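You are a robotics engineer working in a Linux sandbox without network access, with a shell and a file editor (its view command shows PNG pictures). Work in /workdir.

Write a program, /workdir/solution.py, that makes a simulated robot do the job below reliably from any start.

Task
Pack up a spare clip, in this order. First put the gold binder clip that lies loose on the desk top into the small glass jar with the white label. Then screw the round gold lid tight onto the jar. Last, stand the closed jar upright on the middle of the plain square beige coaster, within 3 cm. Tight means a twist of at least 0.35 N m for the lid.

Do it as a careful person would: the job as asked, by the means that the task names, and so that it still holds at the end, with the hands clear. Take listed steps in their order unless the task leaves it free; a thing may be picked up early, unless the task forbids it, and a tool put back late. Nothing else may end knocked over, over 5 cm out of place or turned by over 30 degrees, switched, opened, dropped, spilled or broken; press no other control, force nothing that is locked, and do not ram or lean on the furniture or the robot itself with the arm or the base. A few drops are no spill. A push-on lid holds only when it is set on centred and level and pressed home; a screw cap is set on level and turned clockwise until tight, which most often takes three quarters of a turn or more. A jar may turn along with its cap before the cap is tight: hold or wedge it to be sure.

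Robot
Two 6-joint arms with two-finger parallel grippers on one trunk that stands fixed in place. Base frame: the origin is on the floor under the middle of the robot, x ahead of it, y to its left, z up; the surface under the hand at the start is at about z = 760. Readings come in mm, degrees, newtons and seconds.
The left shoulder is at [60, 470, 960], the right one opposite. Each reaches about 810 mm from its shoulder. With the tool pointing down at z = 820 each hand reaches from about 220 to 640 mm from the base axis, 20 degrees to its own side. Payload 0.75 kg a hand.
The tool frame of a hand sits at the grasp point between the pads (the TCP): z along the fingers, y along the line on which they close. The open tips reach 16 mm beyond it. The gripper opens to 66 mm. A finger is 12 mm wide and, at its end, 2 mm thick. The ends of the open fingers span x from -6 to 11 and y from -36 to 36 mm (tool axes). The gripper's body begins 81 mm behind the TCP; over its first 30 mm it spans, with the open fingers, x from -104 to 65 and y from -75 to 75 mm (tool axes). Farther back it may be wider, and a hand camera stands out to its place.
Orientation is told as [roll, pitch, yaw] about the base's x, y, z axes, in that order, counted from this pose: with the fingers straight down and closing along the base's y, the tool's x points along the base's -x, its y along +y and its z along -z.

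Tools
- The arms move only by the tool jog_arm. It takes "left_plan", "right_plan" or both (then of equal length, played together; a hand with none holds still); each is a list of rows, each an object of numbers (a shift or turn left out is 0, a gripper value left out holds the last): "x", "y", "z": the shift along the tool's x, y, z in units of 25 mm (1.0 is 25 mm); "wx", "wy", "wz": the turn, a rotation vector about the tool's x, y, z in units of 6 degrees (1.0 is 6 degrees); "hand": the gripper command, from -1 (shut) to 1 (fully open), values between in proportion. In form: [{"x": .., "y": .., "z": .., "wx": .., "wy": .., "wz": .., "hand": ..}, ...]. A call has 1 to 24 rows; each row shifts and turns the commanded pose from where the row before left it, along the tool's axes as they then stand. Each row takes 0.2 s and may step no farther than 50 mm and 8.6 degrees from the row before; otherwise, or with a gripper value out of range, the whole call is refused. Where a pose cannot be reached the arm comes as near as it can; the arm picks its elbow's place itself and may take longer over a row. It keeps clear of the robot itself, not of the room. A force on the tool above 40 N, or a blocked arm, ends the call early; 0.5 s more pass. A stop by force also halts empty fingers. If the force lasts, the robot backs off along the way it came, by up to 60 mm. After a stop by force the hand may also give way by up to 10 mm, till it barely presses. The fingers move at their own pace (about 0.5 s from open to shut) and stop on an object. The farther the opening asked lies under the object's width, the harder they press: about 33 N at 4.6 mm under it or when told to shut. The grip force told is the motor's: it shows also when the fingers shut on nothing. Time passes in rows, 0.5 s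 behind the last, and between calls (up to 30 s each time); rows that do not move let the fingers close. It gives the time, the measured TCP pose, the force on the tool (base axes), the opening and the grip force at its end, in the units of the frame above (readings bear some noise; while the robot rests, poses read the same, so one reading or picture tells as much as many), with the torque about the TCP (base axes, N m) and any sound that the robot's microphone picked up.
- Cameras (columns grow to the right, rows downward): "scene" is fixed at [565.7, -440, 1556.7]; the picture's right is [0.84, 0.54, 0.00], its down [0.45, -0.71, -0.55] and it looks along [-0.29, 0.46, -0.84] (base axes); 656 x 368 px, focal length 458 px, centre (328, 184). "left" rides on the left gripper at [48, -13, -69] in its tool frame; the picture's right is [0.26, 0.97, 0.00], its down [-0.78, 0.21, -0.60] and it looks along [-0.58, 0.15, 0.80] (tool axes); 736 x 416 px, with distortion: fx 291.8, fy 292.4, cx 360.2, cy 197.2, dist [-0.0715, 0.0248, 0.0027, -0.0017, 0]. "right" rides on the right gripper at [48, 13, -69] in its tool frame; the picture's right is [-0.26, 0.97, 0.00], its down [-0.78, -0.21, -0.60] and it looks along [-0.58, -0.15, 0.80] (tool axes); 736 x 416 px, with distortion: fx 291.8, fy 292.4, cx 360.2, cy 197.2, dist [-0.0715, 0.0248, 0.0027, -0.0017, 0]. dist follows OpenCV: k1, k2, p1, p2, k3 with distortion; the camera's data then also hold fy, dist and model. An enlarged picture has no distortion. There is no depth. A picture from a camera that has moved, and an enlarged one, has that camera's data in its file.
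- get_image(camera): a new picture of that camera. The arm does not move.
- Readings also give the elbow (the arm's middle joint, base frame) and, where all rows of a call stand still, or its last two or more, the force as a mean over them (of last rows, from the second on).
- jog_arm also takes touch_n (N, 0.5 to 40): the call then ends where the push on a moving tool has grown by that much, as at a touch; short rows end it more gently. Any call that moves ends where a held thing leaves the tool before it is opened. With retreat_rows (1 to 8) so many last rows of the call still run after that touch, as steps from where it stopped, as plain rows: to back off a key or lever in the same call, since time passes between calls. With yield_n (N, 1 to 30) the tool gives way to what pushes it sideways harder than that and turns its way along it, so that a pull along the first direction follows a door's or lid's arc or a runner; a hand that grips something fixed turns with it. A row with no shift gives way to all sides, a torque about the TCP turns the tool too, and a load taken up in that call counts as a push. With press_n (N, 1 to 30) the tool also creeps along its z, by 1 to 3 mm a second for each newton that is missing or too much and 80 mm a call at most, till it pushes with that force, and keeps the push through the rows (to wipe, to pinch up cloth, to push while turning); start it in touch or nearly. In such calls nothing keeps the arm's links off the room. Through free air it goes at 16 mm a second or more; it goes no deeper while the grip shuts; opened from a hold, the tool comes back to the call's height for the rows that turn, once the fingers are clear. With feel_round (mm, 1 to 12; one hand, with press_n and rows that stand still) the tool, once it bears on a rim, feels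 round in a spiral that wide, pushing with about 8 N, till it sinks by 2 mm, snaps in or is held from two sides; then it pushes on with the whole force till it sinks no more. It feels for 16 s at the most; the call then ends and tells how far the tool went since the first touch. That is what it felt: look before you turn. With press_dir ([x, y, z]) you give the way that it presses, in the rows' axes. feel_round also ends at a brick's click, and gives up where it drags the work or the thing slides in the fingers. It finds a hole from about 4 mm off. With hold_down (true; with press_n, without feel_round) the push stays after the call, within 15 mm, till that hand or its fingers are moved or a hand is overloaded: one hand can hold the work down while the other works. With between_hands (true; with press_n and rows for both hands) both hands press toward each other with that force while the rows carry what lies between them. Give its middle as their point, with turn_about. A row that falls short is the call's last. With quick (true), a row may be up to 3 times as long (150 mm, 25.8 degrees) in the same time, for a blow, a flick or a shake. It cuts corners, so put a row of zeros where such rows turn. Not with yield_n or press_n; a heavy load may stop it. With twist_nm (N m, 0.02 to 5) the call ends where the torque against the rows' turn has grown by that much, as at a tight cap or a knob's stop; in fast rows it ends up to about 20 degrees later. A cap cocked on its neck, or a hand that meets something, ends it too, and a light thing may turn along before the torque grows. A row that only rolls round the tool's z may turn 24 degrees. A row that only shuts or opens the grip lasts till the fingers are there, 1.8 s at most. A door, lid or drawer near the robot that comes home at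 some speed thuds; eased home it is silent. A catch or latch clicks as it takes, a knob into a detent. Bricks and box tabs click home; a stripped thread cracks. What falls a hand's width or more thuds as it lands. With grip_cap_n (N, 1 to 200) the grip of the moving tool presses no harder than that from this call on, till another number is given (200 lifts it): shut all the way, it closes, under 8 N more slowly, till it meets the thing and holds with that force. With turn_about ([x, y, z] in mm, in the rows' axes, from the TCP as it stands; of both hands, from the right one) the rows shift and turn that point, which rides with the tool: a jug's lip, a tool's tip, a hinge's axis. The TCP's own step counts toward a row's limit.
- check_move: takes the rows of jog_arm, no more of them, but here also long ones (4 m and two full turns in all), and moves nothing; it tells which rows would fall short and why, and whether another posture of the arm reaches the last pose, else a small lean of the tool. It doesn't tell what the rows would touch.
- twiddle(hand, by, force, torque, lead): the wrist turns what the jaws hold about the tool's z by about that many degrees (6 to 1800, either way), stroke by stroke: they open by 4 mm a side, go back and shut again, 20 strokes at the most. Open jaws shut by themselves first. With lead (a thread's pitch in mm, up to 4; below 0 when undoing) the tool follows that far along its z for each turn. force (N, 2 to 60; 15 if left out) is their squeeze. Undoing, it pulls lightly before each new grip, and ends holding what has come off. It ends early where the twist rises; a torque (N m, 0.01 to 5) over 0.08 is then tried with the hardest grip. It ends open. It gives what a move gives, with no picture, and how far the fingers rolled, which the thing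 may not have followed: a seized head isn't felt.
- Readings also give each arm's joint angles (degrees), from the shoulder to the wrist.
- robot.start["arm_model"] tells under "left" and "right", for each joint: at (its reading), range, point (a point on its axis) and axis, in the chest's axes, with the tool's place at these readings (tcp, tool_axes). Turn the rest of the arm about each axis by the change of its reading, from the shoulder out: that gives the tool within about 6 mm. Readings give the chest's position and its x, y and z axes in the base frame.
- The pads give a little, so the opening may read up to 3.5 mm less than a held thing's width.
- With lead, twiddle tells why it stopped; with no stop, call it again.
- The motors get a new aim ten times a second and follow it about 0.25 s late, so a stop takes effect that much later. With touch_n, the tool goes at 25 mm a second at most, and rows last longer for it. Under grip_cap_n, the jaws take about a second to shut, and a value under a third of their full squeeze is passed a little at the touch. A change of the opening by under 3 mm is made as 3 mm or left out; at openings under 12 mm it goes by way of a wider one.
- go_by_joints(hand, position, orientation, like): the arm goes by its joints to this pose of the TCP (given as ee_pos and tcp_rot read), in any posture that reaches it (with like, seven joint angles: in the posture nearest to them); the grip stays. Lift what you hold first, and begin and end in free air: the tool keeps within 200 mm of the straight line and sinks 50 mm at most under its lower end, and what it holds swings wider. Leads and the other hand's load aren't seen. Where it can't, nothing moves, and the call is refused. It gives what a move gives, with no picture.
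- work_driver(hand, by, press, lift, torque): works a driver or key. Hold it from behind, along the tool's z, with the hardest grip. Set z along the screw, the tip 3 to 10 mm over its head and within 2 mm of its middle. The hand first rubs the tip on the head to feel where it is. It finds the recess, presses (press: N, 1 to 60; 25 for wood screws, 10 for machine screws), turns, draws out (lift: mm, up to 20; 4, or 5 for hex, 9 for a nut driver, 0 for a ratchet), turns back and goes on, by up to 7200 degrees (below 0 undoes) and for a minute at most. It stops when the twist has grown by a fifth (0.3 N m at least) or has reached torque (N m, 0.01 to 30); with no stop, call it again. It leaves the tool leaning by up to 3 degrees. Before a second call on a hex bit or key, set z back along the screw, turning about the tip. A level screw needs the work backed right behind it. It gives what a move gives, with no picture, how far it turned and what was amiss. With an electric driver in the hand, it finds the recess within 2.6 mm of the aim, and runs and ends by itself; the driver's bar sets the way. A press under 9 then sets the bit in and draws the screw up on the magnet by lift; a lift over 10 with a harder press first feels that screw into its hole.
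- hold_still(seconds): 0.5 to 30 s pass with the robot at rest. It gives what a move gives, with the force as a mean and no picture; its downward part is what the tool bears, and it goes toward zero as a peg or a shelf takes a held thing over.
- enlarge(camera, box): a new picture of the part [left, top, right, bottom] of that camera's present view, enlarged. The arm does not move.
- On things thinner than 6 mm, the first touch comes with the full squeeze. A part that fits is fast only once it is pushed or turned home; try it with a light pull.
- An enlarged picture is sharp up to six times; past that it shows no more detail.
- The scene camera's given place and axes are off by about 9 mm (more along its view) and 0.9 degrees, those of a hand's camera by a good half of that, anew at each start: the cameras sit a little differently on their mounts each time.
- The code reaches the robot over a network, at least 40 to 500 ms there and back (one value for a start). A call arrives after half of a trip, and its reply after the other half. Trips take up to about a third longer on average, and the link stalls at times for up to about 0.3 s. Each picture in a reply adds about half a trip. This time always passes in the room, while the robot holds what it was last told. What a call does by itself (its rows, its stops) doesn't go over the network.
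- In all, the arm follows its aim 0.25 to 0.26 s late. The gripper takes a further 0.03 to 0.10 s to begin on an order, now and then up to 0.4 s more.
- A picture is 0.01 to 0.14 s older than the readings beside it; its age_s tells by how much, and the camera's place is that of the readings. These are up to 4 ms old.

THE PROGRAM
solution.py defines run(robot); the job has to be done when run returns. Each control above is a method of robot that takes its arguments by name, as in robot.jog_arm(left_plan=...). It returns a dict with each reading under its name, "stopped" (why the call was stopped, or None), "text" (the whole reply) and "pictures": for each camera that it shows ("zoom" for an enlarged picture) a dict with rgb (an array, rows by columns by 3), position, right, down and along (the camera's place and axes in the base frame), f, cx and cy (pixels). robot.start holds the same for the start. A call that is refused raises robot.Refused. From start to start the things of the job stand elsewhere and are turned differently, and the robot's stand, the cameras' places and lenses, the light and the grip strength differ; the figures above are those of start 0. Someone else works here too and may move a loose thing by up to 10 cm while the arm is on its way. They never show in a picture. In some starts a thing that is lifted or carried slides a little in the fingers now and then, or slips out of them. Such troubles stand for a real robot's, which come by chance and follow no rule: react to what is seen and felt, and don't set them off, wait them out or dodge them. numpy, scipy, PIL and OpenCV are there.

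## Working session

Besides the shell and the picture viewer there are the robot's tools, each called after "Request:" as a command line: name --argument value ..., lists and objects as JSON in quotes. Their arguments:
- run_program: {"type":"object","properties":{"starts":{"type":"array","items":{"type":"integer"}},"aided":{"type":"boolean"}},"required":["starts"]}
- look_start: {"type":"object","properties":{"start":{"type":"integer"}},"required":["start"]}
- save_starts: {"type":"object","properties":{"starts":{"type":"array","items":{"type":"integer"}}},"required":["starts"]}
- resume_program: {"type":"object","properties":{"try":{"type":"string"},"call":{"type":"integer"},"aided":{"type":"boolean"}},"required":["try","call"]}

Start 0 reads:
time: 0.0
left_ee_pos: [319.0, 153.1, 1025.8]
left_tcp_rot: [0.5, 0.5, -0.1]
left_contact_force: [0.0, 0.6, -1.0]
left_torque: [0.04, 0.0, 0.01]
left_width: 65.9
left_finger_force: 0.0
left_joint angles: [50.7, 10.4, 0.0, 83.2, 0.1, 87.2, 50.6]
left_elbow: [130.8, 383.0, 1244.0]
right_ee_pos: [326.4, -136.1, 999.5]
right_tcp_rot: [-0.5, 0.4, 0.1]
right_contact_force: [-0.6, -0.1, -0.1]
right_torque: [0.05, 0.04, 0.0]
right_width: 65.9
right_finger_force: 0.0
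right_joint angles: [51.4, 14.3, 0.0, 82.8, 0.0, 83.6, 51.2]
right_elbow: [142.1, -366.9, 1236.1]
chest position: [-0.0, -0.0, 960.1]
chest axes: [[1.0, 0.0, 0.0], [0.0, 1.0, 0.0], [0.0, 0.0, 1.0]]
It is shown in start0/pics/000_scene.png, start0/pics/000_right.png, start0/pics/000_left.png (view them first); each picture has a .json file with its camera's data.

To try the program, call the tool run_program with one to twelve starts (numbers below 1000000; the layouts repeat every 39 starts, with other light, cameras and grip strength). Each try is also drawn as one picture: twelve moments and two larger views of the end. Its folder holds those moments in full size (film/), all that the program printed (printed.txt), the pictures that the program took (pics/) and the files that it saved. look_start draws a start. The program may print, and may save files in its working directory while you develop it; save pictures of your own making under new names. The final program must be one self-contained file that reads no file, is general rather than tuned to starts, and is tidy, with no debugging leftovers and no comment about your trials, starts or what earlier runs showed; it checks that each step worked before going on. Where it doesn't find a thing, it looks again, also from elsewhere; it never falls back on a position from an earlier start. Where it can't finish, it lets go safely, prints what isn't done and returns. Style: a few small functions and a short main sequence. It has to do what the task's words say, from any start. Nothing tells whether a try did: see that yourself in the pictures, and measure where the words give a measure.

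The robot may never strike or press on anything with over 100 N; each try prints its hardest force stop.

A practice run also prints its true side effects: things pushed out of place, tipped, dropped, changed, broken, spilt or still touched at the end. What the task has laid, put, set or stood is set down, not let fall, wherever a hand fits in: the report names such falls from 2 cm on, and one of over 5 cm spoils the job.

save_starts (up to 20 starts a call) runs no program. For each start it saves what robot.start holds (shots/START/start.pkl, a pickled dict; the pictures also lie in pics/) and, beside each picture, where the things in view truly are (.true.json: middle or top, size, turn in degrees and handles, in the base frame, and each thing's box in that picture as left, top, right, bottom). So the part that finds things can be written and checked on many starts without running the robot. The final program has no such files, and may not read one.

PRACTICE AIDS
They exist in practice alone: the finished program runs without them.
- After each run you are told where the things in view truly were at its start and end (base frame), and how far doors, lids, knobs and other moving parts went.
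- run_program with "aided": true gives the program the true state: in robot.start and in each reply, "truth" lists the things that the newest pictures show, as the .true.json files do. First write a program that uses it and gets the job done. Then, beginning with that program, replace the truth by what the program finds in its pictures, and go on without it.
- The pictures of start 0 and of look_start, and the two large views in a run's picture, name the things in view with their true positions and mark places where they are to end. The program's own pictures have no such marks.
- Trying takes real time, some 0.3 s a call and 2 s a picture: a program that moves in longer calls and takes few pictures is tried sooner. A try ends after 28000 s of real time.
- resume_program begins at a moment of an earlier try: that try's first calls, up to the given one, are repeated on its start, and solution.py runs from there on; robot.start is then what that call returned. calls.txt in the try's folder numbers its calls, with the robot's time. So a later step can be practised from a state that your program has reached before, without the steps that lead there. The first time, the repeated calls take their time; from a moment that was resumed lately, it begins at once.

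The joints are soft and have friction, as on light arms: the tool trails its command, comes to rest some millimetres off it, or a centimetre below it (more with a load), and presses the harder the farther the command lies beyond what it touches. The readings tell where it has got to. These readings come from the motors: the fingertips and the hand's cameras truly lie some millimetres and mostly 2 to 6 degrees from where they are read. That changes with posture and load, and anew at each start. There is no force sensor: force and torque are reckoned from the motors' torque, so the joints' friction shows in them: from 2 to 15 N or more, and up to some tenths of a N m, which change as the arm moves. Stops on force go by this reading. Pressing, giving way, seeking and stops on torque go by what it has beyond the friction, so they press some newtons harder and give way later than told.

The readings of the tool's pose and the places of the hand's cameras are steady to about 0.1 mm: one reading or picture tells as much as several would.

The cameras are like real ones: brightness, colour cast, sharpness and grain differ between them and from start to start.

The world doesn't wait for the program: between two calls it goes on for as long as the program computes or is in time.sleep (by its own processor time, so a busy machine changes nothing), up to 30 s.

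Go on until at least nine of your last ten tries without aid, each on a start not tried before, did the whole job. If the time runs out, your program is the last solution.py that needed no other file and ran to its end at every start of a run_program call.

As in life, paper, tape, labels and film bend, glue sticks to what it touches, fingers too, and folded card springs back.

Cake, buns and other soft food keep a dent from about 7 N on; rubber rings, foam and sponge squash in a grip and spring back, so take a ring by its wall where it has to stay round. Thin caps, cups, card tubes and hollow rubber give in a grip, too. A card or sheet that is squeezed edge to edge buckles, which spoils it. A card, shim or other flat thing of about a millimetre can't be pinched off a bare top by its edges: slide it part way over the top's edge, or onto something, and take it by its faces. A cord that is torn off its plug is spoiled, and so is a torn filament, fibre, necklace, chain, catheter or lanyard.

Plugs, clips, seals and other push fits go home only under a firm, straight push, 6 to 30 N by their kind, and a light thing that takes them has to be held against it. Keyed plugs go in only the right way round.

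```bash
cd /workdir; ls -laR . | head -50; cat start0/pics/*.json; nproc; free -g; python3 -c "import cv2, scipy, numpy; print(cv2.__version__, scipy.__version__, numpy.__version__)"; pip list 2>/dev/null
```

```text
.:
total 16
drwxr-xr-x  4 agent agent 4096 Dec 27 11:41 .
drwxr-xr-x 22 root  root  4096 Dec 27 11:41 ..
drwxr-xr-x  2 agent agent 4096 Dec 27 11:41 pics
drwxr-xr-x  3 agent agent 4096 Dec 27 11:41 start0

./pics:
total 8
drwxr-xr-x 2 agent agent 4096 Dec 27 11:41 .
drwxr-xr-x 4 agent agent 4096 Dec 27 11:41 ..

./start0:
total 12
drwxr-xr-x 3 agent agent 4096 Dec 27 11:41 .
drwxr-xr-x 4 agent agent 4096 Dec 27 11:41 ..
drwxr-xr-x 2 agent agent 4096 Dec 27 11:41 pics

./start0/pics:
total 1088
drwxr-xr-x 2 agent agent   4096 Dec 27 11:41 .
drwxr-xr-x 3 agent agent   4096 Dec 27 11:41 ..
-rw-r--r-- 1 agent agent    273 Jan  1  1970 000_left.json
-rw-r--r-- 1 agent agent 397653 Jan  1  1970 000_left.png
-rw-r--r-- 1 agent agent    276 Jan  1  1970 000_right.json
-rw-r--r-- 1 agent agent 355698 Jan  1  1970 000_right.png
-rw-r--r-- 1 agent agent    194 Jan  1  1970 000_scene.json
-rw-r--r-- 1 agent agent 332886 Jan  1  1970 000_scene.png
{"position": [271.6, 139.5, 1095.7], "right": [-0.2559, 0.9666, 0.0115], "down": [0.781, 0.1996, 0.5917], "along": [0.5697, 0.1604, -0.806], "f": 291.8, "cx": 360.2, "cy": 197.2, "fy": 292.4, "dist": [-0.0715, 0.0248, 0.0027, -0.0017, 0], "model": "radial", "age_s": 0.033}{"position": [279.4, -122.9, 1069.4], "right": [0.2532, 0.9673, -0.0098], "down": [0.7797, -0.198, 0.5941], "along": [0.5727, -0.158, -0.8043], "f": 291.8, "cx": 360.2, "cy": 197.2, "fy": 292.4, "dist": [-0.0715, 0.0248, 0.0027, -0.0017, 0], "model": "radial", "age_s": 0.052}{"position": [565.7, -440.0, 1556.7], "right": [0.8446, 0.5354, 0.0], "down": [0.4488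, -0.708, -0.5453], "along": [-0.292, 0.4606, -0.8382], "f": 457.5, "cx": 328.0, "cy": 184.0, "age_s": 0.112}2
               total        used        free      shared  buff/cache   available
Mem:               3           0           3           0           0           3
Swap:              0           0           0
4.12.0 1.16.1 2.3.5
```

View /workdir/start0/pics/000_scene.png

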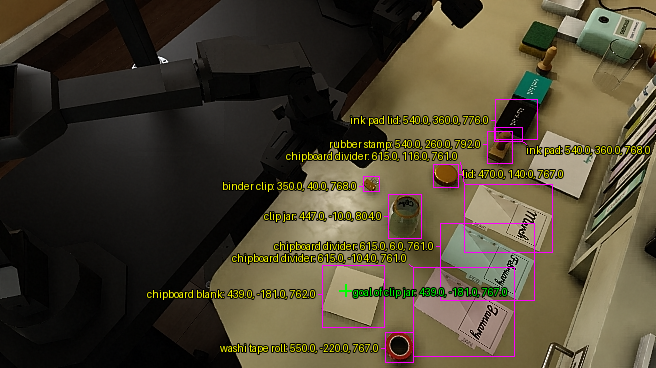

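View /workdir/start0/pics/000_right.png

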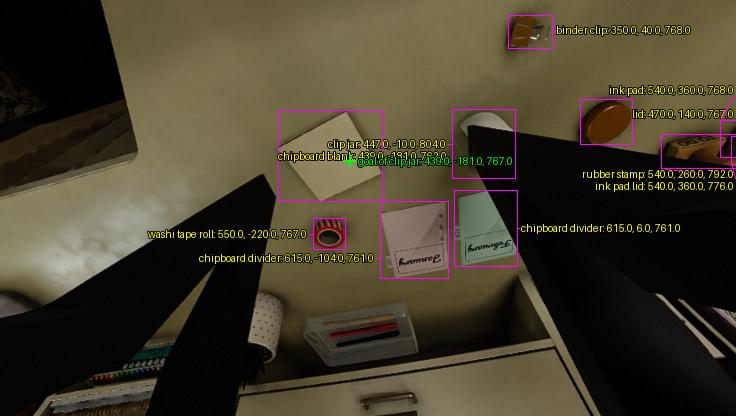

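View /workdir/start0/pics/000_left.png

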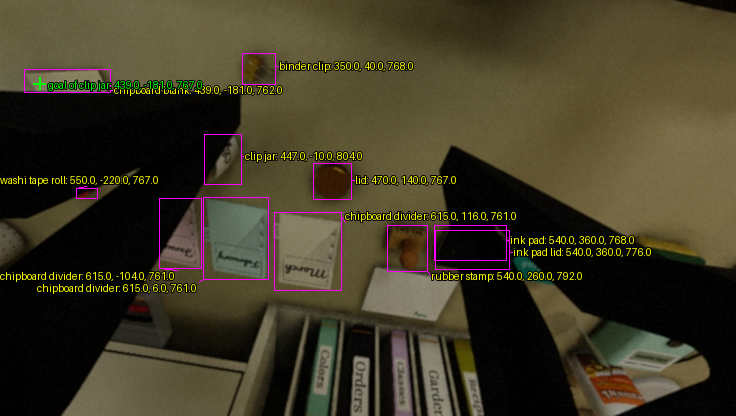

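Request:
save_starts --starts '[0,1,2,3,4,5,6,7,8,9,10,11,12,13,14,15,16,17,18,19]'

```text
shots/0: start.pkl, pics/000_scene.true.json, pics/000_right.true.json, pics/000_left.true.json
shots/1: start.pkl, pics/000_scene.true.json, pics/000_right.true.json, pics/000_left.true.json
shots/2: start.pkl, pics/000_scene.true.json, pics/000_right.true.json, pics/000_left.true.json
shots/3: start.pkl, pics/000_scene.true.json, pics/000_right.true.json, pics/000_left.true.json
shots/4: start.pkl, pics/000_scene.true.json, pics/000_right.true.json, pics/000_left.true.json
shots/5: start.pkl, pics/000_scene.true.json, pics/000_right.true.json, pics/000_left.true.json
shots/6: start.pkl, pics/000_scene.true.json, pics/000_right.true.json, pics/000_left.true.json
shots/7: start.pkl, pics/000_scene.true.json, pics/000_right.true.json, pics/000_left.true.json
shots/8: start.pkl, pics/000_scene.true.json, pics/000_right.true.json, pics/000_left.true.json
shots/9: start.pkl, pics/000_scene.true.json, pics/000_right.true.json, pics/000_left.true.json
shots/10: start.pkl, pics/000_scene.true.json, pics/000_right.true.json, pics/000_left.true.json
shots/11: start.pkl, pics/000_scene.true.json, pics/000_right.true.json, pics/000_left.true.json
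shots/12: start.pkl, pics/000_scene.true.json, pics/000_right.true.json, pics/000_left.true.json
shots/13: start.pkl, pics/000_scene.true.json, pics/000_right.true.json, pics/000_left.true.json
shots/14: start.pkl, pics/000_scene.true.json, pics/000_right.true.json, pics/000_left.true.json
shots/15: start.pkl, pics/000_scene.true.json, pics/000_right.true.json, pics/000_left.true.json
shots/16: start.pkl, pics/000_scene.true.json, pics/000_right.true.json, pics/000_left.true.json
shots/17: start.pkl, pics/000_scene.true.json, pics/000_right.true.json, pics/000_left.true.json
shots/18: start.pkl, pics/000_scene.true.json, pics/000_right.true.json, pics/000_left.true.json
shots/19: start.pkl, pics/000_scene.true.json, pics/000_right.true.json, pics/000_left.true.json
```

```bash
cd /workdir; ls -R shots | head -30; ls pics | head
```

```text
shots:
0
1
10
11
12
13
14
15
16
17
18
19
2
3
4
5
6
7
8
9

shots/0:
pics
start.pkl

shots/0/pics:
000_left.json
000_left.png
000_left.true.json
```

Request:
save_starts --starts '[20,21,22,23,24,25,26,27,28,29,30,31,32,33,34,35,36,37,38,39]'

```text
shots/20: start.pkl, pics/000_scene.true.json, pics/000_right.true.json, pics/000_left.true.json
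shots/21: start.pkl, pics/000_scene.true.json, pics/000_right.true.json, pics/000_left.true.json
shots/22: start.pkl, pics/000_scene.true.json, pics/000_right.true.json, pics/000_left.true.json
shots/23: start.pkl, pics/000_scene.true.json, pics/000_right.true.json, pics/000_left.true.json
shots/24: start.pkl, pics/000_scene.true.json, pics/000_right.true.json, pics/000_left.true.json
shots/25: start.pkl, pics/000_scene.true.json, pics/000_right.true.json, pics/000_left.true.json
shots/26: start.pkl, pics/000_scene.true.json, pics/000_right.true.json, pics/000_left.true.json
shots/27: start.pkl, pics/000_scene.true.json, pics/000_right.true.json, pics/000_left.true.json
shots/28: start.pkl, pics/000_scene.true.json, pics/000_right.true.json, pics/000_left.true.json
shots/29: start.pkl, pics/000_scene.true.json, pics/000_right.true.json, pics/000_left.true.json
shots/30: start.pkl, pics/000_scene.true.json, pics/000_right.true.json, pics/000_left.true.json
shots/31: start.pkl, pics/000_scene.true.json, pics/000_right.true.json, pics/000_left.true.json
shots/32: start.pkl, pics/000_scene.true.json, pics/000_right.true.json, pics/000_left.true.json
shots/33: start.pkl, pics/000_scene.true.json, pics/000_right.true.json, pics/000_left.true.json
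shots/34: start.pkl, pics/000_scene.true.json, pics/000_right.true.json, pics/000_left.true.json
shots/35: start.pkl, pics/000_scene.true.json, pics/000_right.true.json, pics/000_left.true.json
shots/36: start.pkl, pics/000_scene.true.json, pics/000_right.true.json, pics/000_left.true.json
shots/37: start.pkl, pics/000_scene.true.json, pics/000_right.true.json, pics/000_left.true.json
shots/38: start.pkl, pics/000_scene.true.json, pics/000_right.true.json, pics/000_left.true.json
shots/39: start.pkl, pics/000_scene.true.json, pics/000_right.true.json, pics/000_left.true.json
```

```bash
cd /workdir; cat shots/0/pics/000_scene.true.json; echo; python3 -c "
import pickle
d=pickle.load(open('shots/0/start.pkl','rb'))
for k,v in d.items():
    if k=='pictures':
        for c,p in v.items(): print(c,{a:(b if a!='rgb' else b.shape) for a,b in p.items()})
    else: print(k,repr(v))
"
```

```text
{"time_s": 0.0, "things": [{"name": "binder clip", "centre": [350.0, 40.0, 768.0], "size": [25.0, 30.0, 16.0], "yaw": 165.0, "tilt": 0, "foot_top_z": [760.0, 776.0], "box": [363, 176, 379, 191]}, {"name": "clip jar", "centre": [447.0, -10.0, 804.0], "size": [56.0, 56.0, 88.0], "yaw": -160.0, "tilt": 0, "foot_top_z": [760.0, 848.0], "box": [388, 194, 421, 238]}, {"name": "chipboard blank", "centre": [439.0, -181.0, 762.0], "size": [90.0, 90.0, 4.0], "yaw": -76.0, "tilt": 0, "foot_top_z": [760.0, 764.0], "box": [322, 265, 384, 327]}, {"name": "lid", "centre": [470.0, 140.0, 767.0], "size": [47.0, 47.0, 15.0], "yaw": -90.0, "tilt": 0, "foot_top_z": [760.0, 775.0], "box": [433, 164, 458, 187]}, {"name": "washi tape roll", "centre": [550.0, -220.0, 767.0], "size": [44.0, 44.0, 15.0], "yaw": -90.0, "tilt": 0, "foot_top_z": [760.0, 775.0], "box": [385, 332, 413, 362]}, {"name": "rubber stamp",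 "centre": [540.0, 260.0, 792.0], "size": [52.0, 32.0, 64.0], "yaw": -90.0, "tilt": 0, "foot_top_z": [760.0, 824.0], "box": [487, 131, 512, 163]}, {"name": "chipboard divider", "centre": [615.0, -104.0, 761.0], "size": [98.0, 150.0, 2.0], "yaw": -92.0, "tilt": 0, "foot_top_z": [760.0, 761.0], "box": [413, 267, 514, 356]}, {"name": "ink pad lid", "centre": [540.0, 360.0, 776.0], "size": [90.0, 64.0, 10.0], "yaw": -90.0, "tilt": 0, "foot_top_z": [771.0, 780.0], "box": [495, 99, 537, 139]}, {"name": "chipboard divider", "centre": [615.0, 6.0, 761.0], "size": [98.0, 150.0, 2.0], "yaw": -90.0, "tilt": 0, "foot_top_z": [760.0, 761.0], "box": [440, 223, 534, 300]}, {"name": "ink pad", "centre": [540.0, 360.0, 768.0], "size": [90.0, 64.0, 16.0], "yaw": -90.0, "tilt": 0, "foot_top_z": [760.0, 776.0], "box": [494, 127, 522, 141]}, {"name": "chipboard divider", "centre": [615.0, 116.0, 761.0], "size": [98.0, 150.0, 2.0], "yaw": -88.0, "tilt": 0, "foot_top_z": [760.0, 761.0], "box": [464, 184, 552, 252]}]}
stopped None
text 'time: 0.0\nleft_ee_pos: [319.0, 153.1, 1025.8]\nleft_tcp_rot: [0.5, 0.5, -0.1]\nleft_contact_force: [0.0, 0.6, -1.0]\nleft_torque: [0.04, 0.0, 0.01]\nleft_width: 65.9\nleft_finger_force: 0.0\nleft_joint angles: [50.7, 10.4, 0.0, 83.2, 0.1, 87.2, 50.6]\nleft_elbow: [130.8, 383.0, 1244.0]\nright_ee_pos: [326.4, -136.1, 999.5]\nright_tcp_rot: [-0.5, 0.4, 0.1]\nright_contact_force: [-0.6, -0.1, -0.1]\nright_torque: [0.05, 0.04, 0.0]\nright_width: 65.9\nright_finger_force: 0.0\nright_joint angles: [51.4, 14.3, 0.0, 82.8, 0.0, 83.6, 51.2]\nright_elbow: [142.1, -366.9, 1236.1]\nchest position: [-0.0, -0.0, 960.1]\nchest axes: [[1.0, 0.0, 0.0], [0.0, 1.0, 0.0], [0.0, 0.0, 1.0]]'
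time 0.0
left_ee_pos [319.0, 153.1, 1025.8]
left_tcp_rot [0.5, 0.5, -0.1]
left_contact_force [0.0, 0.6, -1.0]
left_torque [0.04, 0.0, 0.01]
left_width 65.9
left_finger_force 0.0
left_joint angles [50.7, 10.4, 0.0, 83.2, 0.1, 87.2, 50.6]
left_elbow [130.8, 383.0, 1244.0]
right_ee_pos [326.4, -136.1, 999.5]
right_tcp_rot [-0.5, 0.4, 0.1]
right_contact_force [-0.6, -0.1, -0.1]
right_torque [0.05, 0.04, 0.0]
right_width 65.9
right_finger_force 0.0
right_joint angles [51.4, 14.3, 0.0, 82.8, 0.0, 83.6, 51.2]
right_elbow [142.1, -366.9, 1236.1]
chest position [-0.0, -0.0, 960.1]
chest axes [[1.0, 0.0, 0.0], [0.0, 1.0, 0.0], [0.0, 0.0, 1.0]]
scene {'position': array([ 565.7, -440. , 1556.7]), 'right': array([0.8446, 0.5354, 0.    ]), 'down': array([ 0.4488, -0.708 , -0.5453]), 'along': array([-0.292 ,  0.4606, -0.8382]), 'f': 457.5, 'cx': 328.0, 'cy': 184.0, 'age_s': 0.112, 'rgb': (368, 656, 3)}
right {'position': array([ 279.4, -122.9, 1069.4]), 'right': array([ 0.2532,  0.9673, -0.0098]), 'down': array([ 0.7797, -0.198 ,  0.5941]), 'along': array([ 0.5727, -0.158 , -0.8043]), 'f': 291.8, 'cx': 360.2, 'cy': 197.2, 'fy': 292.4, 'dist': array([-0.0715,  0.0248,  0.0027, -0.0017,  0.    ]), 'model': 'radial', 'age_s': 0.052, 'rgb': (416, 736, 3)}
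left {'position': array([ 271.6,  139.5, 1095.7]), 'right': array([-0.2559,  0.9666,  0.0115]), 'down': array([0.781 , 0.1996, 0.5917]), 'along': array([ 0.5697,  0.1604, -0.806 ]), 'f': 291.8, 'cx': 360.2, 'cy': 197.2, 'fy': 292.4, 'dist': array([-0.0715,  0.0248,  0.0027, -0.0017,  0.    ]), 'model': 'radial', 'age_s': 0.033, 'rgb': (416, 736, 3)}
arm_model {'left': {'at': [50.71, 10.37, 0.0, 83.22, 0.1, 87.19, 50.6], 'range': [[-175.0, 175.0], [-104.0, 70.0], [0.0, 0.0], [2.0, 178.0], [-175.0, 175.0], [-105.0, 126.0], [-175.0, 175.0]], 'point': [[60.0, 470.0, -48.0], [60.0, 470.0, 0.0], [60.0, 470.0, 0.0], [131.3, 382.9, 284.4], [257.7, 228.4, 271.9], [320.9, 151.1, 265.6], [319.8, 152.1, 160.9]], 'axis': [[0.0, 0.0, -1.0], [0.774, 0.6332, 0.0], [0.0, 0.0, 0.0], [0.774, 0.6332, 0.0], [-0.6319, 0.7725, 0.0625], [0.7739, 0.6333, -0.0017], [0.0099, -0.0093, 0.9999]], 'slides': [False, False, False, False, False, False, False], 'tcp': [319.0, 153.0, 65.9], 'tool_axes': [[-1.0, 0.0011, 0.0091], [0.0012, 1.0, 0.0093], [-0.0091, 0.0093, -0.9999]]}, 'right': {'at': [51.39, 14.3, 0.0, 82.76, -0.01, 83.6, 51.23], 'range': [[-175.0, 175.0], [-104.0, 70.0], [0.0, 0.0], [2.0, 178.0], [-175.0, 175.0], [-105.0, 126.0], [-175.0, 175.0]], 'point': [[60.0, -470.0, -48.1], [60.0, -470.0, 0.0], [60.0, -470.0, 0.0], [142.2, -367.0, 276.0], [266.1, -211.9, 251.4], [328.0, -134.4, 239.2], [327.3, -135.3, 134.4]], 'axis': [[0.0, 0.0, 1.0], [-0.7814, 0.624, 0.0], [0.0, 0.0, 0.0], [-0.7814, 0.624, 0.0], [0.6193, 0.7755, -0.1228], [-0.7814, 0.624, -0.0001], [-0.007, -0.0089, -0.9999]], 'slides': [False, False, False, False, False, False, False], 'tcp': [326.7, -136.2, 39.4], 'tool_axes': [[-1.0, -0.0019, 0.0062], [-0.002, 1.0, -0.0089], [-0.0062, -0.0089, -0.9999]]}}
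```

```bash
cd /workdir; mkdir -p dev view; cat > dev/survey.py <<'E'
import pickle, json, numpy as np, cv2
ims=[]
for s in range(40):
    d=pickle.load(open(f'shots/{s}/start.pkl','rb'))
    th={}
    for c in ['scene','left','right']:
        for t in json.load(open(f'shots/{s}/pics/000_{c}.true.json'))['things']:
            th.setdefault(t['name'],t)
    print(s, *[f"{n[:6]}:{th[n]['centre']} {th[n]['size'] if n in('clip jar','lid','binder clip') else ''} y{th[n]['yaw']:.0f}" if n in th else f'{n}:-' for n in ['binder clip','clip jar','lid','chipboard blank']])
    print('    cam',d['scene']['position'],d['scene']['along'],d['scene']['f'], d['scene']['rgb'].shape, 'L',d['left_ee_pos'],'R',d['right_ee_pos'],d['chest position'], d['left']['f'], d['right']['f'])
    im=d['scene']['rgb'].copy(); cv2.putText(im,str(s),(5,25),0,0.8,(255,255,0),2); ims.append(im)
for k in range(0,40,9):
    g=ims[k:k+9]
    while len(g)<9: g.append(np.zeros_like(g[0]))
    cv2.imwrite(f'view/scenes{k}.png',np.vstack([np.hstack(g[i:i+3]) for i in (0,3,6)])[...,::-1])
E
python3 dev/survey.py | sed 's/\.0,/,/g; s/\.0\]/]/g'
```

```text
0 binder:[350, 40, 768] [25, 30, 16] y165 clip j:[447, -10, 804] [56, 56, 88] y-160 lid:[470, 140, 767] [47, 47, 15] y-90 chipbo:[439, -181, 762]  y-76Traceback (most recent call last):
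  File "/workdir/dev/survey.py", line 10, in <module>
    print('    cam',d['scene']['position'],d['scene']['along'],d['scene']['f'], d['scene']['rgb'].shape, 'L',d['left_ee_pos'],'R',d['right_ee_pos'],d['chest position'], d['left']['f'], d['right']['f'])
                    ~^^^^^^^^^
KeyError: 'scene'
```

```bash
cd /workdir; sed -i "s/^    th={}/    d.update(d['pictures']); th={}/" dev/survey.py; python3 dev/survey.py | sed 's/\.0,/,/g; s/\.0\]/]/g'
```

```text
0 binder:[350, 40, 768] [25, 30, 16] y165 clip j:[447, -10, 804] [56, 56, 88] y-160 lid:[470, 140, 767] [47, 47, 15] y-90 chipbo:[439, -181, 762]  y-76
    cam [ 565.7 -440.  1556.7] [-0.292   0.4606 -0.8382] 457.5 (368, 656, 3) L [319, 153.1, 1025.8] R [326.4, -136.1, 999.5] [-0, -0, 960.1] 291.8 291.8
1 binder:[318, -32, 768] [25, 30, 16] y-133 clip j:[472, 3, 804] [56, 56, 88] y-45 lid:[470, 90, 767] [47, 47, 15] y-90 chipbo:[442, -133, 762]  y161
    cam [ 785.9   16.6 1537.5] [-0.5946 -0.117  -0.7954] 496.2 (368, 656, 3) L [323.3, 144.6, 1043.9] R [269.5, -107.2, 1070.8] [-0.1, 0.1, 959.9] 291.8 291.8
2 binder:[346, 44, 768] [25, 30, 16] y170 clip j:[427, -1, 804] [56, 56, 88] y174 lid:[470, 140, 767] [47, 47, 15] y-90 chipbo:[348, -182, 762]  y-67
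    cam [ 569.  -609.9 1330.1] [-0.3834  0.7134 -0.5865] 442.3 (368, 656, 3) L [327.4, 134.5, 1023] R [336, -110.3, 998.5] [-0.1, 0.1, 959.9] 291.8 291.8
3 binder:[324, 72, 768] [25, 30, 16] y153 clip j:[482, 35, 804] [56, 56, 88] y165 lid:[470, 140, 767] [47, 47, 15] y-90 chipbo:[343, -120, 762]  y-22
    cam [ 290.3  596.4 1329.5] [-0.0061 -0.8385 -0.5448] 505.5 (368, 656, 3) L [324, 142.8, 1029.8] R [342.9, -83.8, 998.7] [-0, -0, 960.1] 291.8 291.8
4 binder:[349, -4, 768] [25, 30, 16] y-145 clip j:[457, 84, 804] [56, 56, 88] y-4 lid:[470, 190, 767] [47, 47, 15] y-90 chipbo:[439, -42, 762]  y2
    cam [ 726.6  340.3 1501.4] [-0.5162 -0.387  -0.764 ] 505.5 (368, 656, 3) L [351.3, 227.4, 1059.3] R [344.8, -80.5, 998.2] [-0.1, -0, 959.9] 291.8 291.8
5 binder:[242, -30, 768] [25, 30, 16] y45 clip j:[351, 68, 804] [56, 56, 88] y-69 lid:[470, 190, 767] [47, 47, 15] y-90 chipbo:[471, -40, 762]  y46
    cam [ 817.5 -146.9 1496.4] [-0.6031  0.2573 -0.755 ] 406.0 (368, 656, 3) L [316.8, 159.3, 1072.9] R [348.3, -60.6, 997.8] [-0.1, 0.1, 960] 291.8 291.8
6 binder:[338, -71, 768] [25, 30, 16] y-102 clip j:[433, -40, 804] [56, 56, 88] y81 lid:[470, 140, 767] [47, 47, 15] y-90 chipbo:[399, -158, 762]  y20
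    cam [ 818.9  173.9 1428.7] [-0.6286 -0.3376 -0.7006] 487.9 (368, 656, 3) L [338.2, 103.1, 998.1] R [356.9, -216.9, 1027.1] [-0, 0, 960] 291.8 291.8
7 binder:[368, 152, 768] [25, 30, 16] y75 clip j:[456, 70, 804] [56, 56, 88] y95 lid:[470, 190, 767] [47, 47, 15] y-90 chipbo:[392, -85, 762]  y71
    cam [ 654.1  340.7 1532.7] [-0.4336 -0.4022 -0.8064] 473.4 (368, 656, 3) L [345.1, 236.6, 1092.2] R [347.8, -65.9, 1032.9] [-0.1, -0.1, 960.1] 291.8 291.8
8 binder:[392, 165, 768] [25, 30, 16] y180 clip j:[481, 83, 804] [56, 56, 88] y-149 lid:[520, 190, 767] [47, 47, 15] y-90 chipbo:[441, -169, 762]  y25
    cam [ 806.4  377.9 1404.5] [-0.5764 -0.4753 -0.6647] 471.9 (368, 656, 3) L [309.1, 173.1, 1114.7] R [280.8, -72.5, 1047.8] [0.1, 0.1, 960.1] 291.8 291.8
9 binder:[257, -8, 768] [25, 30, 16] y137 clip j:[429, -25, 804] [56, 56, 88] y86 lid:[470, 90, 767] [47, 47, 15] y-90 chipbo:[406, -178, 762]  y-127
    cam [ 625.2 -331.4 1580. ] [-0.3915  0.3504 -0.8508] 422.7 (368, 656, 3) L [332.7, 120.9, 1019.9] R [310.5, -170.7, 1072.5] [0.1, 0.1, 959.9] 291.8 291.8
10 binder:[365, 74, 768] [25, 30, 16] y-166 clip j:[533, -41, 804] [56, 56, 88] y-158 lid:[520, 190, 767] [47, 47, 15] y-90 chipbo:[496, -176, 762]  y-42
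    cam [ 816.4  491.9 1330.8] [-0.5517 -0.6284 -0.5484] 505.5 (368, 656, 3) L [327.6, 134.3, 999.1] R [316.1, -159.9, 1081.8] [0.1, 0.1, 960] 291.8 291.8
11 binder:[325, -17, 768] [25, 30, 16] y-30 clip j:[431, 84, 804] [56, 56, 88] y-135 lid:[470, 190, 767] [47, 47, 15] y-90 chipbo:[435, -102, 762]  y-104
    cam [ 795.9  600.  1842.6] [-0.372  -0.496  -0.7846] 505.5 (368, 656, 3) L [432.6, 311.9, 1030.5] R [343.9, -83.9, 1040.5] [0.1, 0.1, 960] 291.8 291.8
12 binder:[372, 58, 768] [25, 30, 16] y-105 clip j:[416, -108, 804] [56, 56, 88] y-20 lid:[470, 90, 767] [47, 47, 15] y-90 chipbo:[424, -212, 762]  y-9
    cam [-146.6 -389.6 1474.1] [ 0.5929  0.4642 -0.658 ] 505.5 (368, 656, 3) L [277.2, 86.1, 1056.8] R [368.3, -197.2, 999.2] [-0, 0, 960] 291.8 291.8
13 binder:[469, -106, 768] [25, 30, 16] y-38 clip j:[457, 53, 804] [56, 56, 88] y172 lid:[470, 140, 767] [47, 47, 15] y-90 chipbo:[371, -161, 762]  y-152
    cam [ 832.2  -45.6 1455. ] [-0.6867  0.0227 -0.7266] 499.0 (368, 656, 3) L [264.8, 117.3, 1068.4] R [338, -105.6, 998.1] [0, -0, 960.2] 291.8 291.8
14 binder:[303, -12, 768] [25, 30, 16] y108 clip j:[537, -4, 804] [56, 56, 88] y179 lid:[520, 190, 767] [47, 47, 15] y-90 chipbo:[501, -198, 762]  y8
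    cam [ 460.5 -533.1 1575.4] [-0.0827  0.5678 -0.819 ] 494.8 (368, 656, 3) L [333.7, 120.1, 1053.9] R [308.7, -173.7, 1067.8] [-0.1, 0.1, 959.9] 291.8 291.8
15 binder:[383, 57, 768] [25, 30, 16] y84 clip j:[482, -58, 804] [56, 56, 88] y-160 lid:[470, 140, 767] [47, 47, 15] y-90 chipbo:[370, -34, 762]  y-16
    cam [ 511.  -569.  1329.6] [-0.2671  0.7663 -0.5843] 505.5 (368, 656, 3) L [263, 123.2, 1079.9] R [334.7, -115.6, 1021.8] [0.1, 0.2, 960] 291.8 291.8
16 binder:[325, -118, 768] [25, 30, 16] y175 clip j:[328, 47, 804] [56, 56, 88] y-74 lid:[470, 140, 767] [47, 47, 15] y-90 chipbo:[425, -218, 762]  y45
    cam [ 783.2  569.7 1748.5] [-0.412  -0.5192 -0.7488] 505.5 (368, 656, 3) L [331.5, 124.6, 998.6] R [271.2, -102.2, 1078.8] [0.2, 0.2, 960.1] 291.8 291.8
17 binder:[310, -54, 768] [25, 30, 16] y-126 clip j:[416, -24, 804] [56, 56, 88] y115 lid:[470, 140, 767] [47, 47, 15] y-90 chipbo:[410, -124, 762]  y-176
    cam [ 269.3 -595.2 1428. ] [ 0.0421  0.7472 -0.6633] 505.5 (368, 656, 3) L [333, 121.3, 1018.9] R [269, -108.2, 1067.7] [0.1, -0.2, 959.9] 291.8 291.8
18 binder:[301, -98, 768] [25, 30, 16] y66 clip j:[365, 99, 804] [56, 56, 88] y-166 lid:[470, 140, 767] [47, 47, 15] y-90 chipbo:[431, -190, 762]  y-175
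    cam [  396.1 -1012.1  1522.7] [-0.1274  0.8376 -0.5313] 505.5 (368, 656, 3) L [316.1, 160.1, 1099.6] R [328.5, -132.2, 1035] [0.1, -0.1, 960.1] 291.8 291.8
19 binder:[255, -80, 768] [25, 30, 16] y15 clip j:[334, 41, 804] [56, 56, 88] y-71 lid:[470, 140, 767] [47, 47, 15] y-90 chipbo:[403, -90, 762]  y-172
    cam [ 680.3 -849.  1496.5] [-0.3884  0.7525 -0.5319] 505.5 (368, 656, 3) L [304.1, 182.9, 1114.9] R [267.2, -112, 1076.2] [-0, -0.1, 960] 291.8 291.8
20 binder:[511, -67, 768] [25, 30, 16] y-73 clip j:[485, 57, 804] [56, 56, 88] y128 lid:[470, 140, 767] [47, 47, 15] y-90 chipbo:[395, -141, 762]  y163
    cam [ 700.2 -300.2 1508.4] [-0.4881  0.3683 -0.7913] 451.6 (368, 656, 3) L [305.3, 180.2, 1104.5] R [336.9, -108, 998.5] [-0.1, -0, 960] 291.8 291.8
21 binder:[321, -83, 768] [25, 30, 16] y-102 clip j:[481, 36, 804] [56, 56, 88] y-125 lid:[470, 140, 767] [47, 47, 15] y-90 chipbo:[478, -128, 762]  y0
    cam [ 561.8  440.5 1544.1] [-0.2724 -0.5532 -0.7873] 505.5 (368, 656, 3) L [373.5, 187.3, 999.4] R [329, -130.5, 999] [0, -0, 960.2] 291.8 291.8
22 binder:[338, -107, 768] [25, 30, 16] y79 clip j:[361, 96, 804] [56, 56, 88] y78 lid:[470, 140, 767] [47, 47, 15] y-90 chipbo:[440, -165, 762]  y69
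    cam [ 475.9 -789.2 1765.8] [-0.1431  0.6517 -0.7448] 505.5 (368, 656, 3) L [324.5, 143.6, 1064.5] R [331.9, -123.9, 1044.3] [0.1, 0.1, 960.1] 291.8 291.8
23 binder:[335, 112, 768] [25, 30, 16] y-149 clip j:[390, 32, 804] [56, 56, 88] y-60 lid:[470, 140, 767] [47, 47, 15] y-90 chipbo:[408, -199, 762]  y25
    cam [ 740.4  777.2 1563.1] [-0.4057 -0.7007 -0.5868] 505.5 (368, 656, 3) L [319.7, 152, 1048.3] R [379.4, -174.7, 999] [0.2, 0, 960.1] 291.8 291.8
24 binder:[297, -89, 768] [25, 30, 16] y34 clip j:[350, -12, 804] [56, 56, 88] y9 lid:[470, 140, 767] [47, 47, 15] y-90 chipbo:[455, -90, 762]  y88
    cam [ 709.9  191.2 1558.1] [-0.4984 -0.2962 -0.8148] 469.1 (368, 656, 3) L [320, 152.4, 1069.9] R [332, -123.6, 999.4] [0.1, 0.1, 960.1] 291.8 291.8
25 binder:[374, -70, 768] [25, 30, 16] y-146 clip j:[458, -42, 804] [56, 56, 88] y-151 lid:[520, 190, 767] [47, 47, 15] y-90 chipbo:[453, -158, 762]  y-95
    cam [ 173.8 -609.4 1401.2] [ 0.2503  0.7527 -0.6089] 505.5 (368, 656, 3) L [281.7, 70.5, 1064.5] R [260.2, -128.2, 1076.9] [0, 0, 960.1] 291.8 291.8
26 binder:[294, -45, 768] [25, 30, 16] y-56 clip j:[415, -37, 804] [56, 56, 88] y-90 lid:[470, 190, 767] [47, 47, 15] y-90 chipbo:[345, -131, 762]  y92
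    cam [-158.4 -404.9 1436.1] [ 0.5988  0.5145 -0.6138] 505.5 (368, 656, 3) L [322.9, 145.2, 998.6] R [366.7, -201.5, 998.8] [0, -0.2, 959.9] 291.8 291.8
27 binder:[493, 25, 768] [25, 30, 16] y-83 clip j:[470, -106, 804] [56, 56, 88] y-5 lid:[470, 140, 767] [47, 47, 15] y-90 chipbo:[358, -117, 762]  y15
    cam [ 780.9 -435.2 1306.8] [-0.604   0.5553 -0.5717] 484.1 (368, 656, 3) L [270.8, 103.9, 1067.8] R [299.4, -188.9, 1123.9] [0.2, -0.1, 959.9] 291.8 291.8
28 binder:[408, 8, 768] [25, 30, 16] y-149 clip j:[469, 109, 804] [56, 56, 88] y-176 lid:[470, 190, 767] [47, 47, 15] y-90 chipbo:[389, -126, 762]  y29
    cam [ 700.7 -419.4 1418.9] [-0.4978  0.5289 -0.6873] 433.4 (368, 656, 3) L [301.9, 186.2, 1095.6] R [333.8, -117.6, 999.1] [-0.1, -0.1, 960.1] 291.8 291.8
29 binder:[486, -25, 768] [25, 30, 16] y-104 clip j:[380, 121, 804] [56, 56, 88] y175 lid:[470, 190, 767] [47, 47, 15] y-90 chipbo:[403, -108, 762]  y-114
    cam [ 605.8 -900.  1464. ] [-0.2823  0.8162 -0.5041] 505.5 (368, 656, 3) L [368.2, 198.5, 999.1] R [281.4, -71.4, 1074] [-0.1, 0, 960.1] 291.8 291.8
30 binder:[318, 55, 768] [25, 30, 16] y-93 clip j:[387, 30, 804] [56, 56, 88] y15 lid:[470, 90, 767] [47, 47, 15] y-90 chipbo:[362, -224, 762]  y-42
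    cam [-127.5  400.3 1388.9] [ 0.5291 -0.6197 -0.5797] 505.5 (368, 656, 3) L [328.6, 133.1, 1049.1] R [323.7, -143.2, 998.7] [0, -0.1, 960.1] 291.8 291.8
31 binder:[444, -93, 768] [25, 30, 16] y-81 clip j:[381, 31, 804] [56, 56, 88] y-167 lid:[470, 90, 767] [47, 47, 15] y-90 chipbo:[452, -188, 762]  y67
    cam [ 651.8 -354.5 1577.4] [-0.3997  0.3683 -0.8394] 396.0 (368, 656, 3) L [323.2, 145.9, 1054.4] R [331.1, -126.1, 1041.3] [0.2, -0.2, 960.1] 291.8 291.8
32 binder:[312, -170, 768] [25, 30, 16] y-29 clip j:[350, -54, 804] [56, 56, 88] y-50 lid:[470, 140, 767] [47, 47, 15] y-90 chipbo:[410, -173, 762]  y-10
    cam [ 651.7  241.7 1540.3] [-0.4248 -0.3708 -0.8258] 453.6 (368, 656, 3) L [341.1, 96.9, 1018.3] R [343.7, -238.5, 1034.1] [0.1, -0, 960] 291.8 291.8
33 binder:[465, -16, 768] [25, 30, 16] y152 clip j:[356, 98, 804] [56, 56, 88] y62 lid:[470, 140, 767] [47, 47, 15] y-90 chipbo:[413, -123, 762]  y-103
    cam [ 746.5  283.1 1486.1] [-0.5628 -0.3644 -0.7419] 496.9 (368, 656, 3) L [302.1, 185.4, 1080] R [333.2, -119.8, 998.7] [0.1, 0, 959.9] 291.8 291.8
34 binder:[397, -73, 768] [25, 30, 16] y-25 clip j:[494, -30, 804] [56, 56, 88] y25 lid:[470, 90, 767] [47, 47, 15] y-90 chipbo:[348, -170, 762]  y1
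    cam [ 775.5 -224.6 1476. ] [-0.5884  0.248  -0.7696] 499.1 (368, 656, 3) L [344.7, 83.3, 1024.8] R [310.1, -171, 1111.6] [0, 0.1, 959.8] 291.8 291.8
35 binder:[354, 106, 768] [25, 30, 16] y-167 clip j:[496, 28, 804] [56, 56, 88] y161 lid:[470, 190, 767] [47, 47, 15] y-90 chipbo:[403, -120, 762]  y-67
    cam [ 655.1  344.4 1549.2] [-0.4149 -0.413  -0.8108] 479.7 (368, 656, 3) L [346.7, 234.7, 1076.6] R [342.8, -86.3, 997.7] [0, 0, 960.1] 291.8 291.8
36 binder:[338, -146, 768] [25, 30, 16] y-94 clip j:[464, -103, 804] [56, 56, 88] y122 lid:[470, 40, 767] [47, 47, 15] y-90 chipbo:[480, -222, 762]  y18
    cam [ 744.7 -822.7 1707.3] [-0.3517  0.603  -0.716 ] 505.5 (368, 656, 3) L [282.1, 66.7, 1063.4] R [319.7, -270.1, 1074.2] [-0, -0.1, 960.1] 291.8 291.8
37 binder:[383, -24, 768] [25, 30, 16] y1 clip j:[425, 137, 804] [56, 56, 88] y29 lid:[520, 190, 767] [47, 47, 15] y-90 chipbo:[479, -140, 762]  y-140
    cam [ 365.7 -585.5 1471.8] [-0.0531  0.7227 -0.6892] 435.6 (368, 656, 3) L [310, 171.6, 1056.5] R [287, -46.3, 1071.8] [-0.1, 0.1, 960] 291.8 291.8
38 binder:[265, 56, 768] [25, 30, 16] y-141 clip j:[430, 85, 804] [56, 56, 88] y60 lid:[470, 190, 767] [47, 47, 15] y-90 chipbo:[446, -54, 762]  y-94
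    cam [ 415.4 -474.2 1497.9] [-0.1429  0.6692 -0.7292] 464.0 (368, 656, 3) L [342.7, 240.4, 1102.9] R [283, -61.4, 1060.4] [-0.1, 0.1, 960] 291.8 291.8
39 binder:[350, 40, 768] [25, 30, 16] y165 clip j:[447, -10, 804] [56, 56, 88] y-160 lid:[470, 140, 767] [47, 47, 15] y-90 chipbo:[439, -181, 762]  y-76
    cam [ 476.3 -629.8 1418.9] [-0.2053  0.7094 -0.6743] 464.7 (368, 656, 3) L [318.1, 155.5, 1058.1] R [331.1, -125.2, 1052.8] [0, 0.1, 959.9] 291.8 291.8
```

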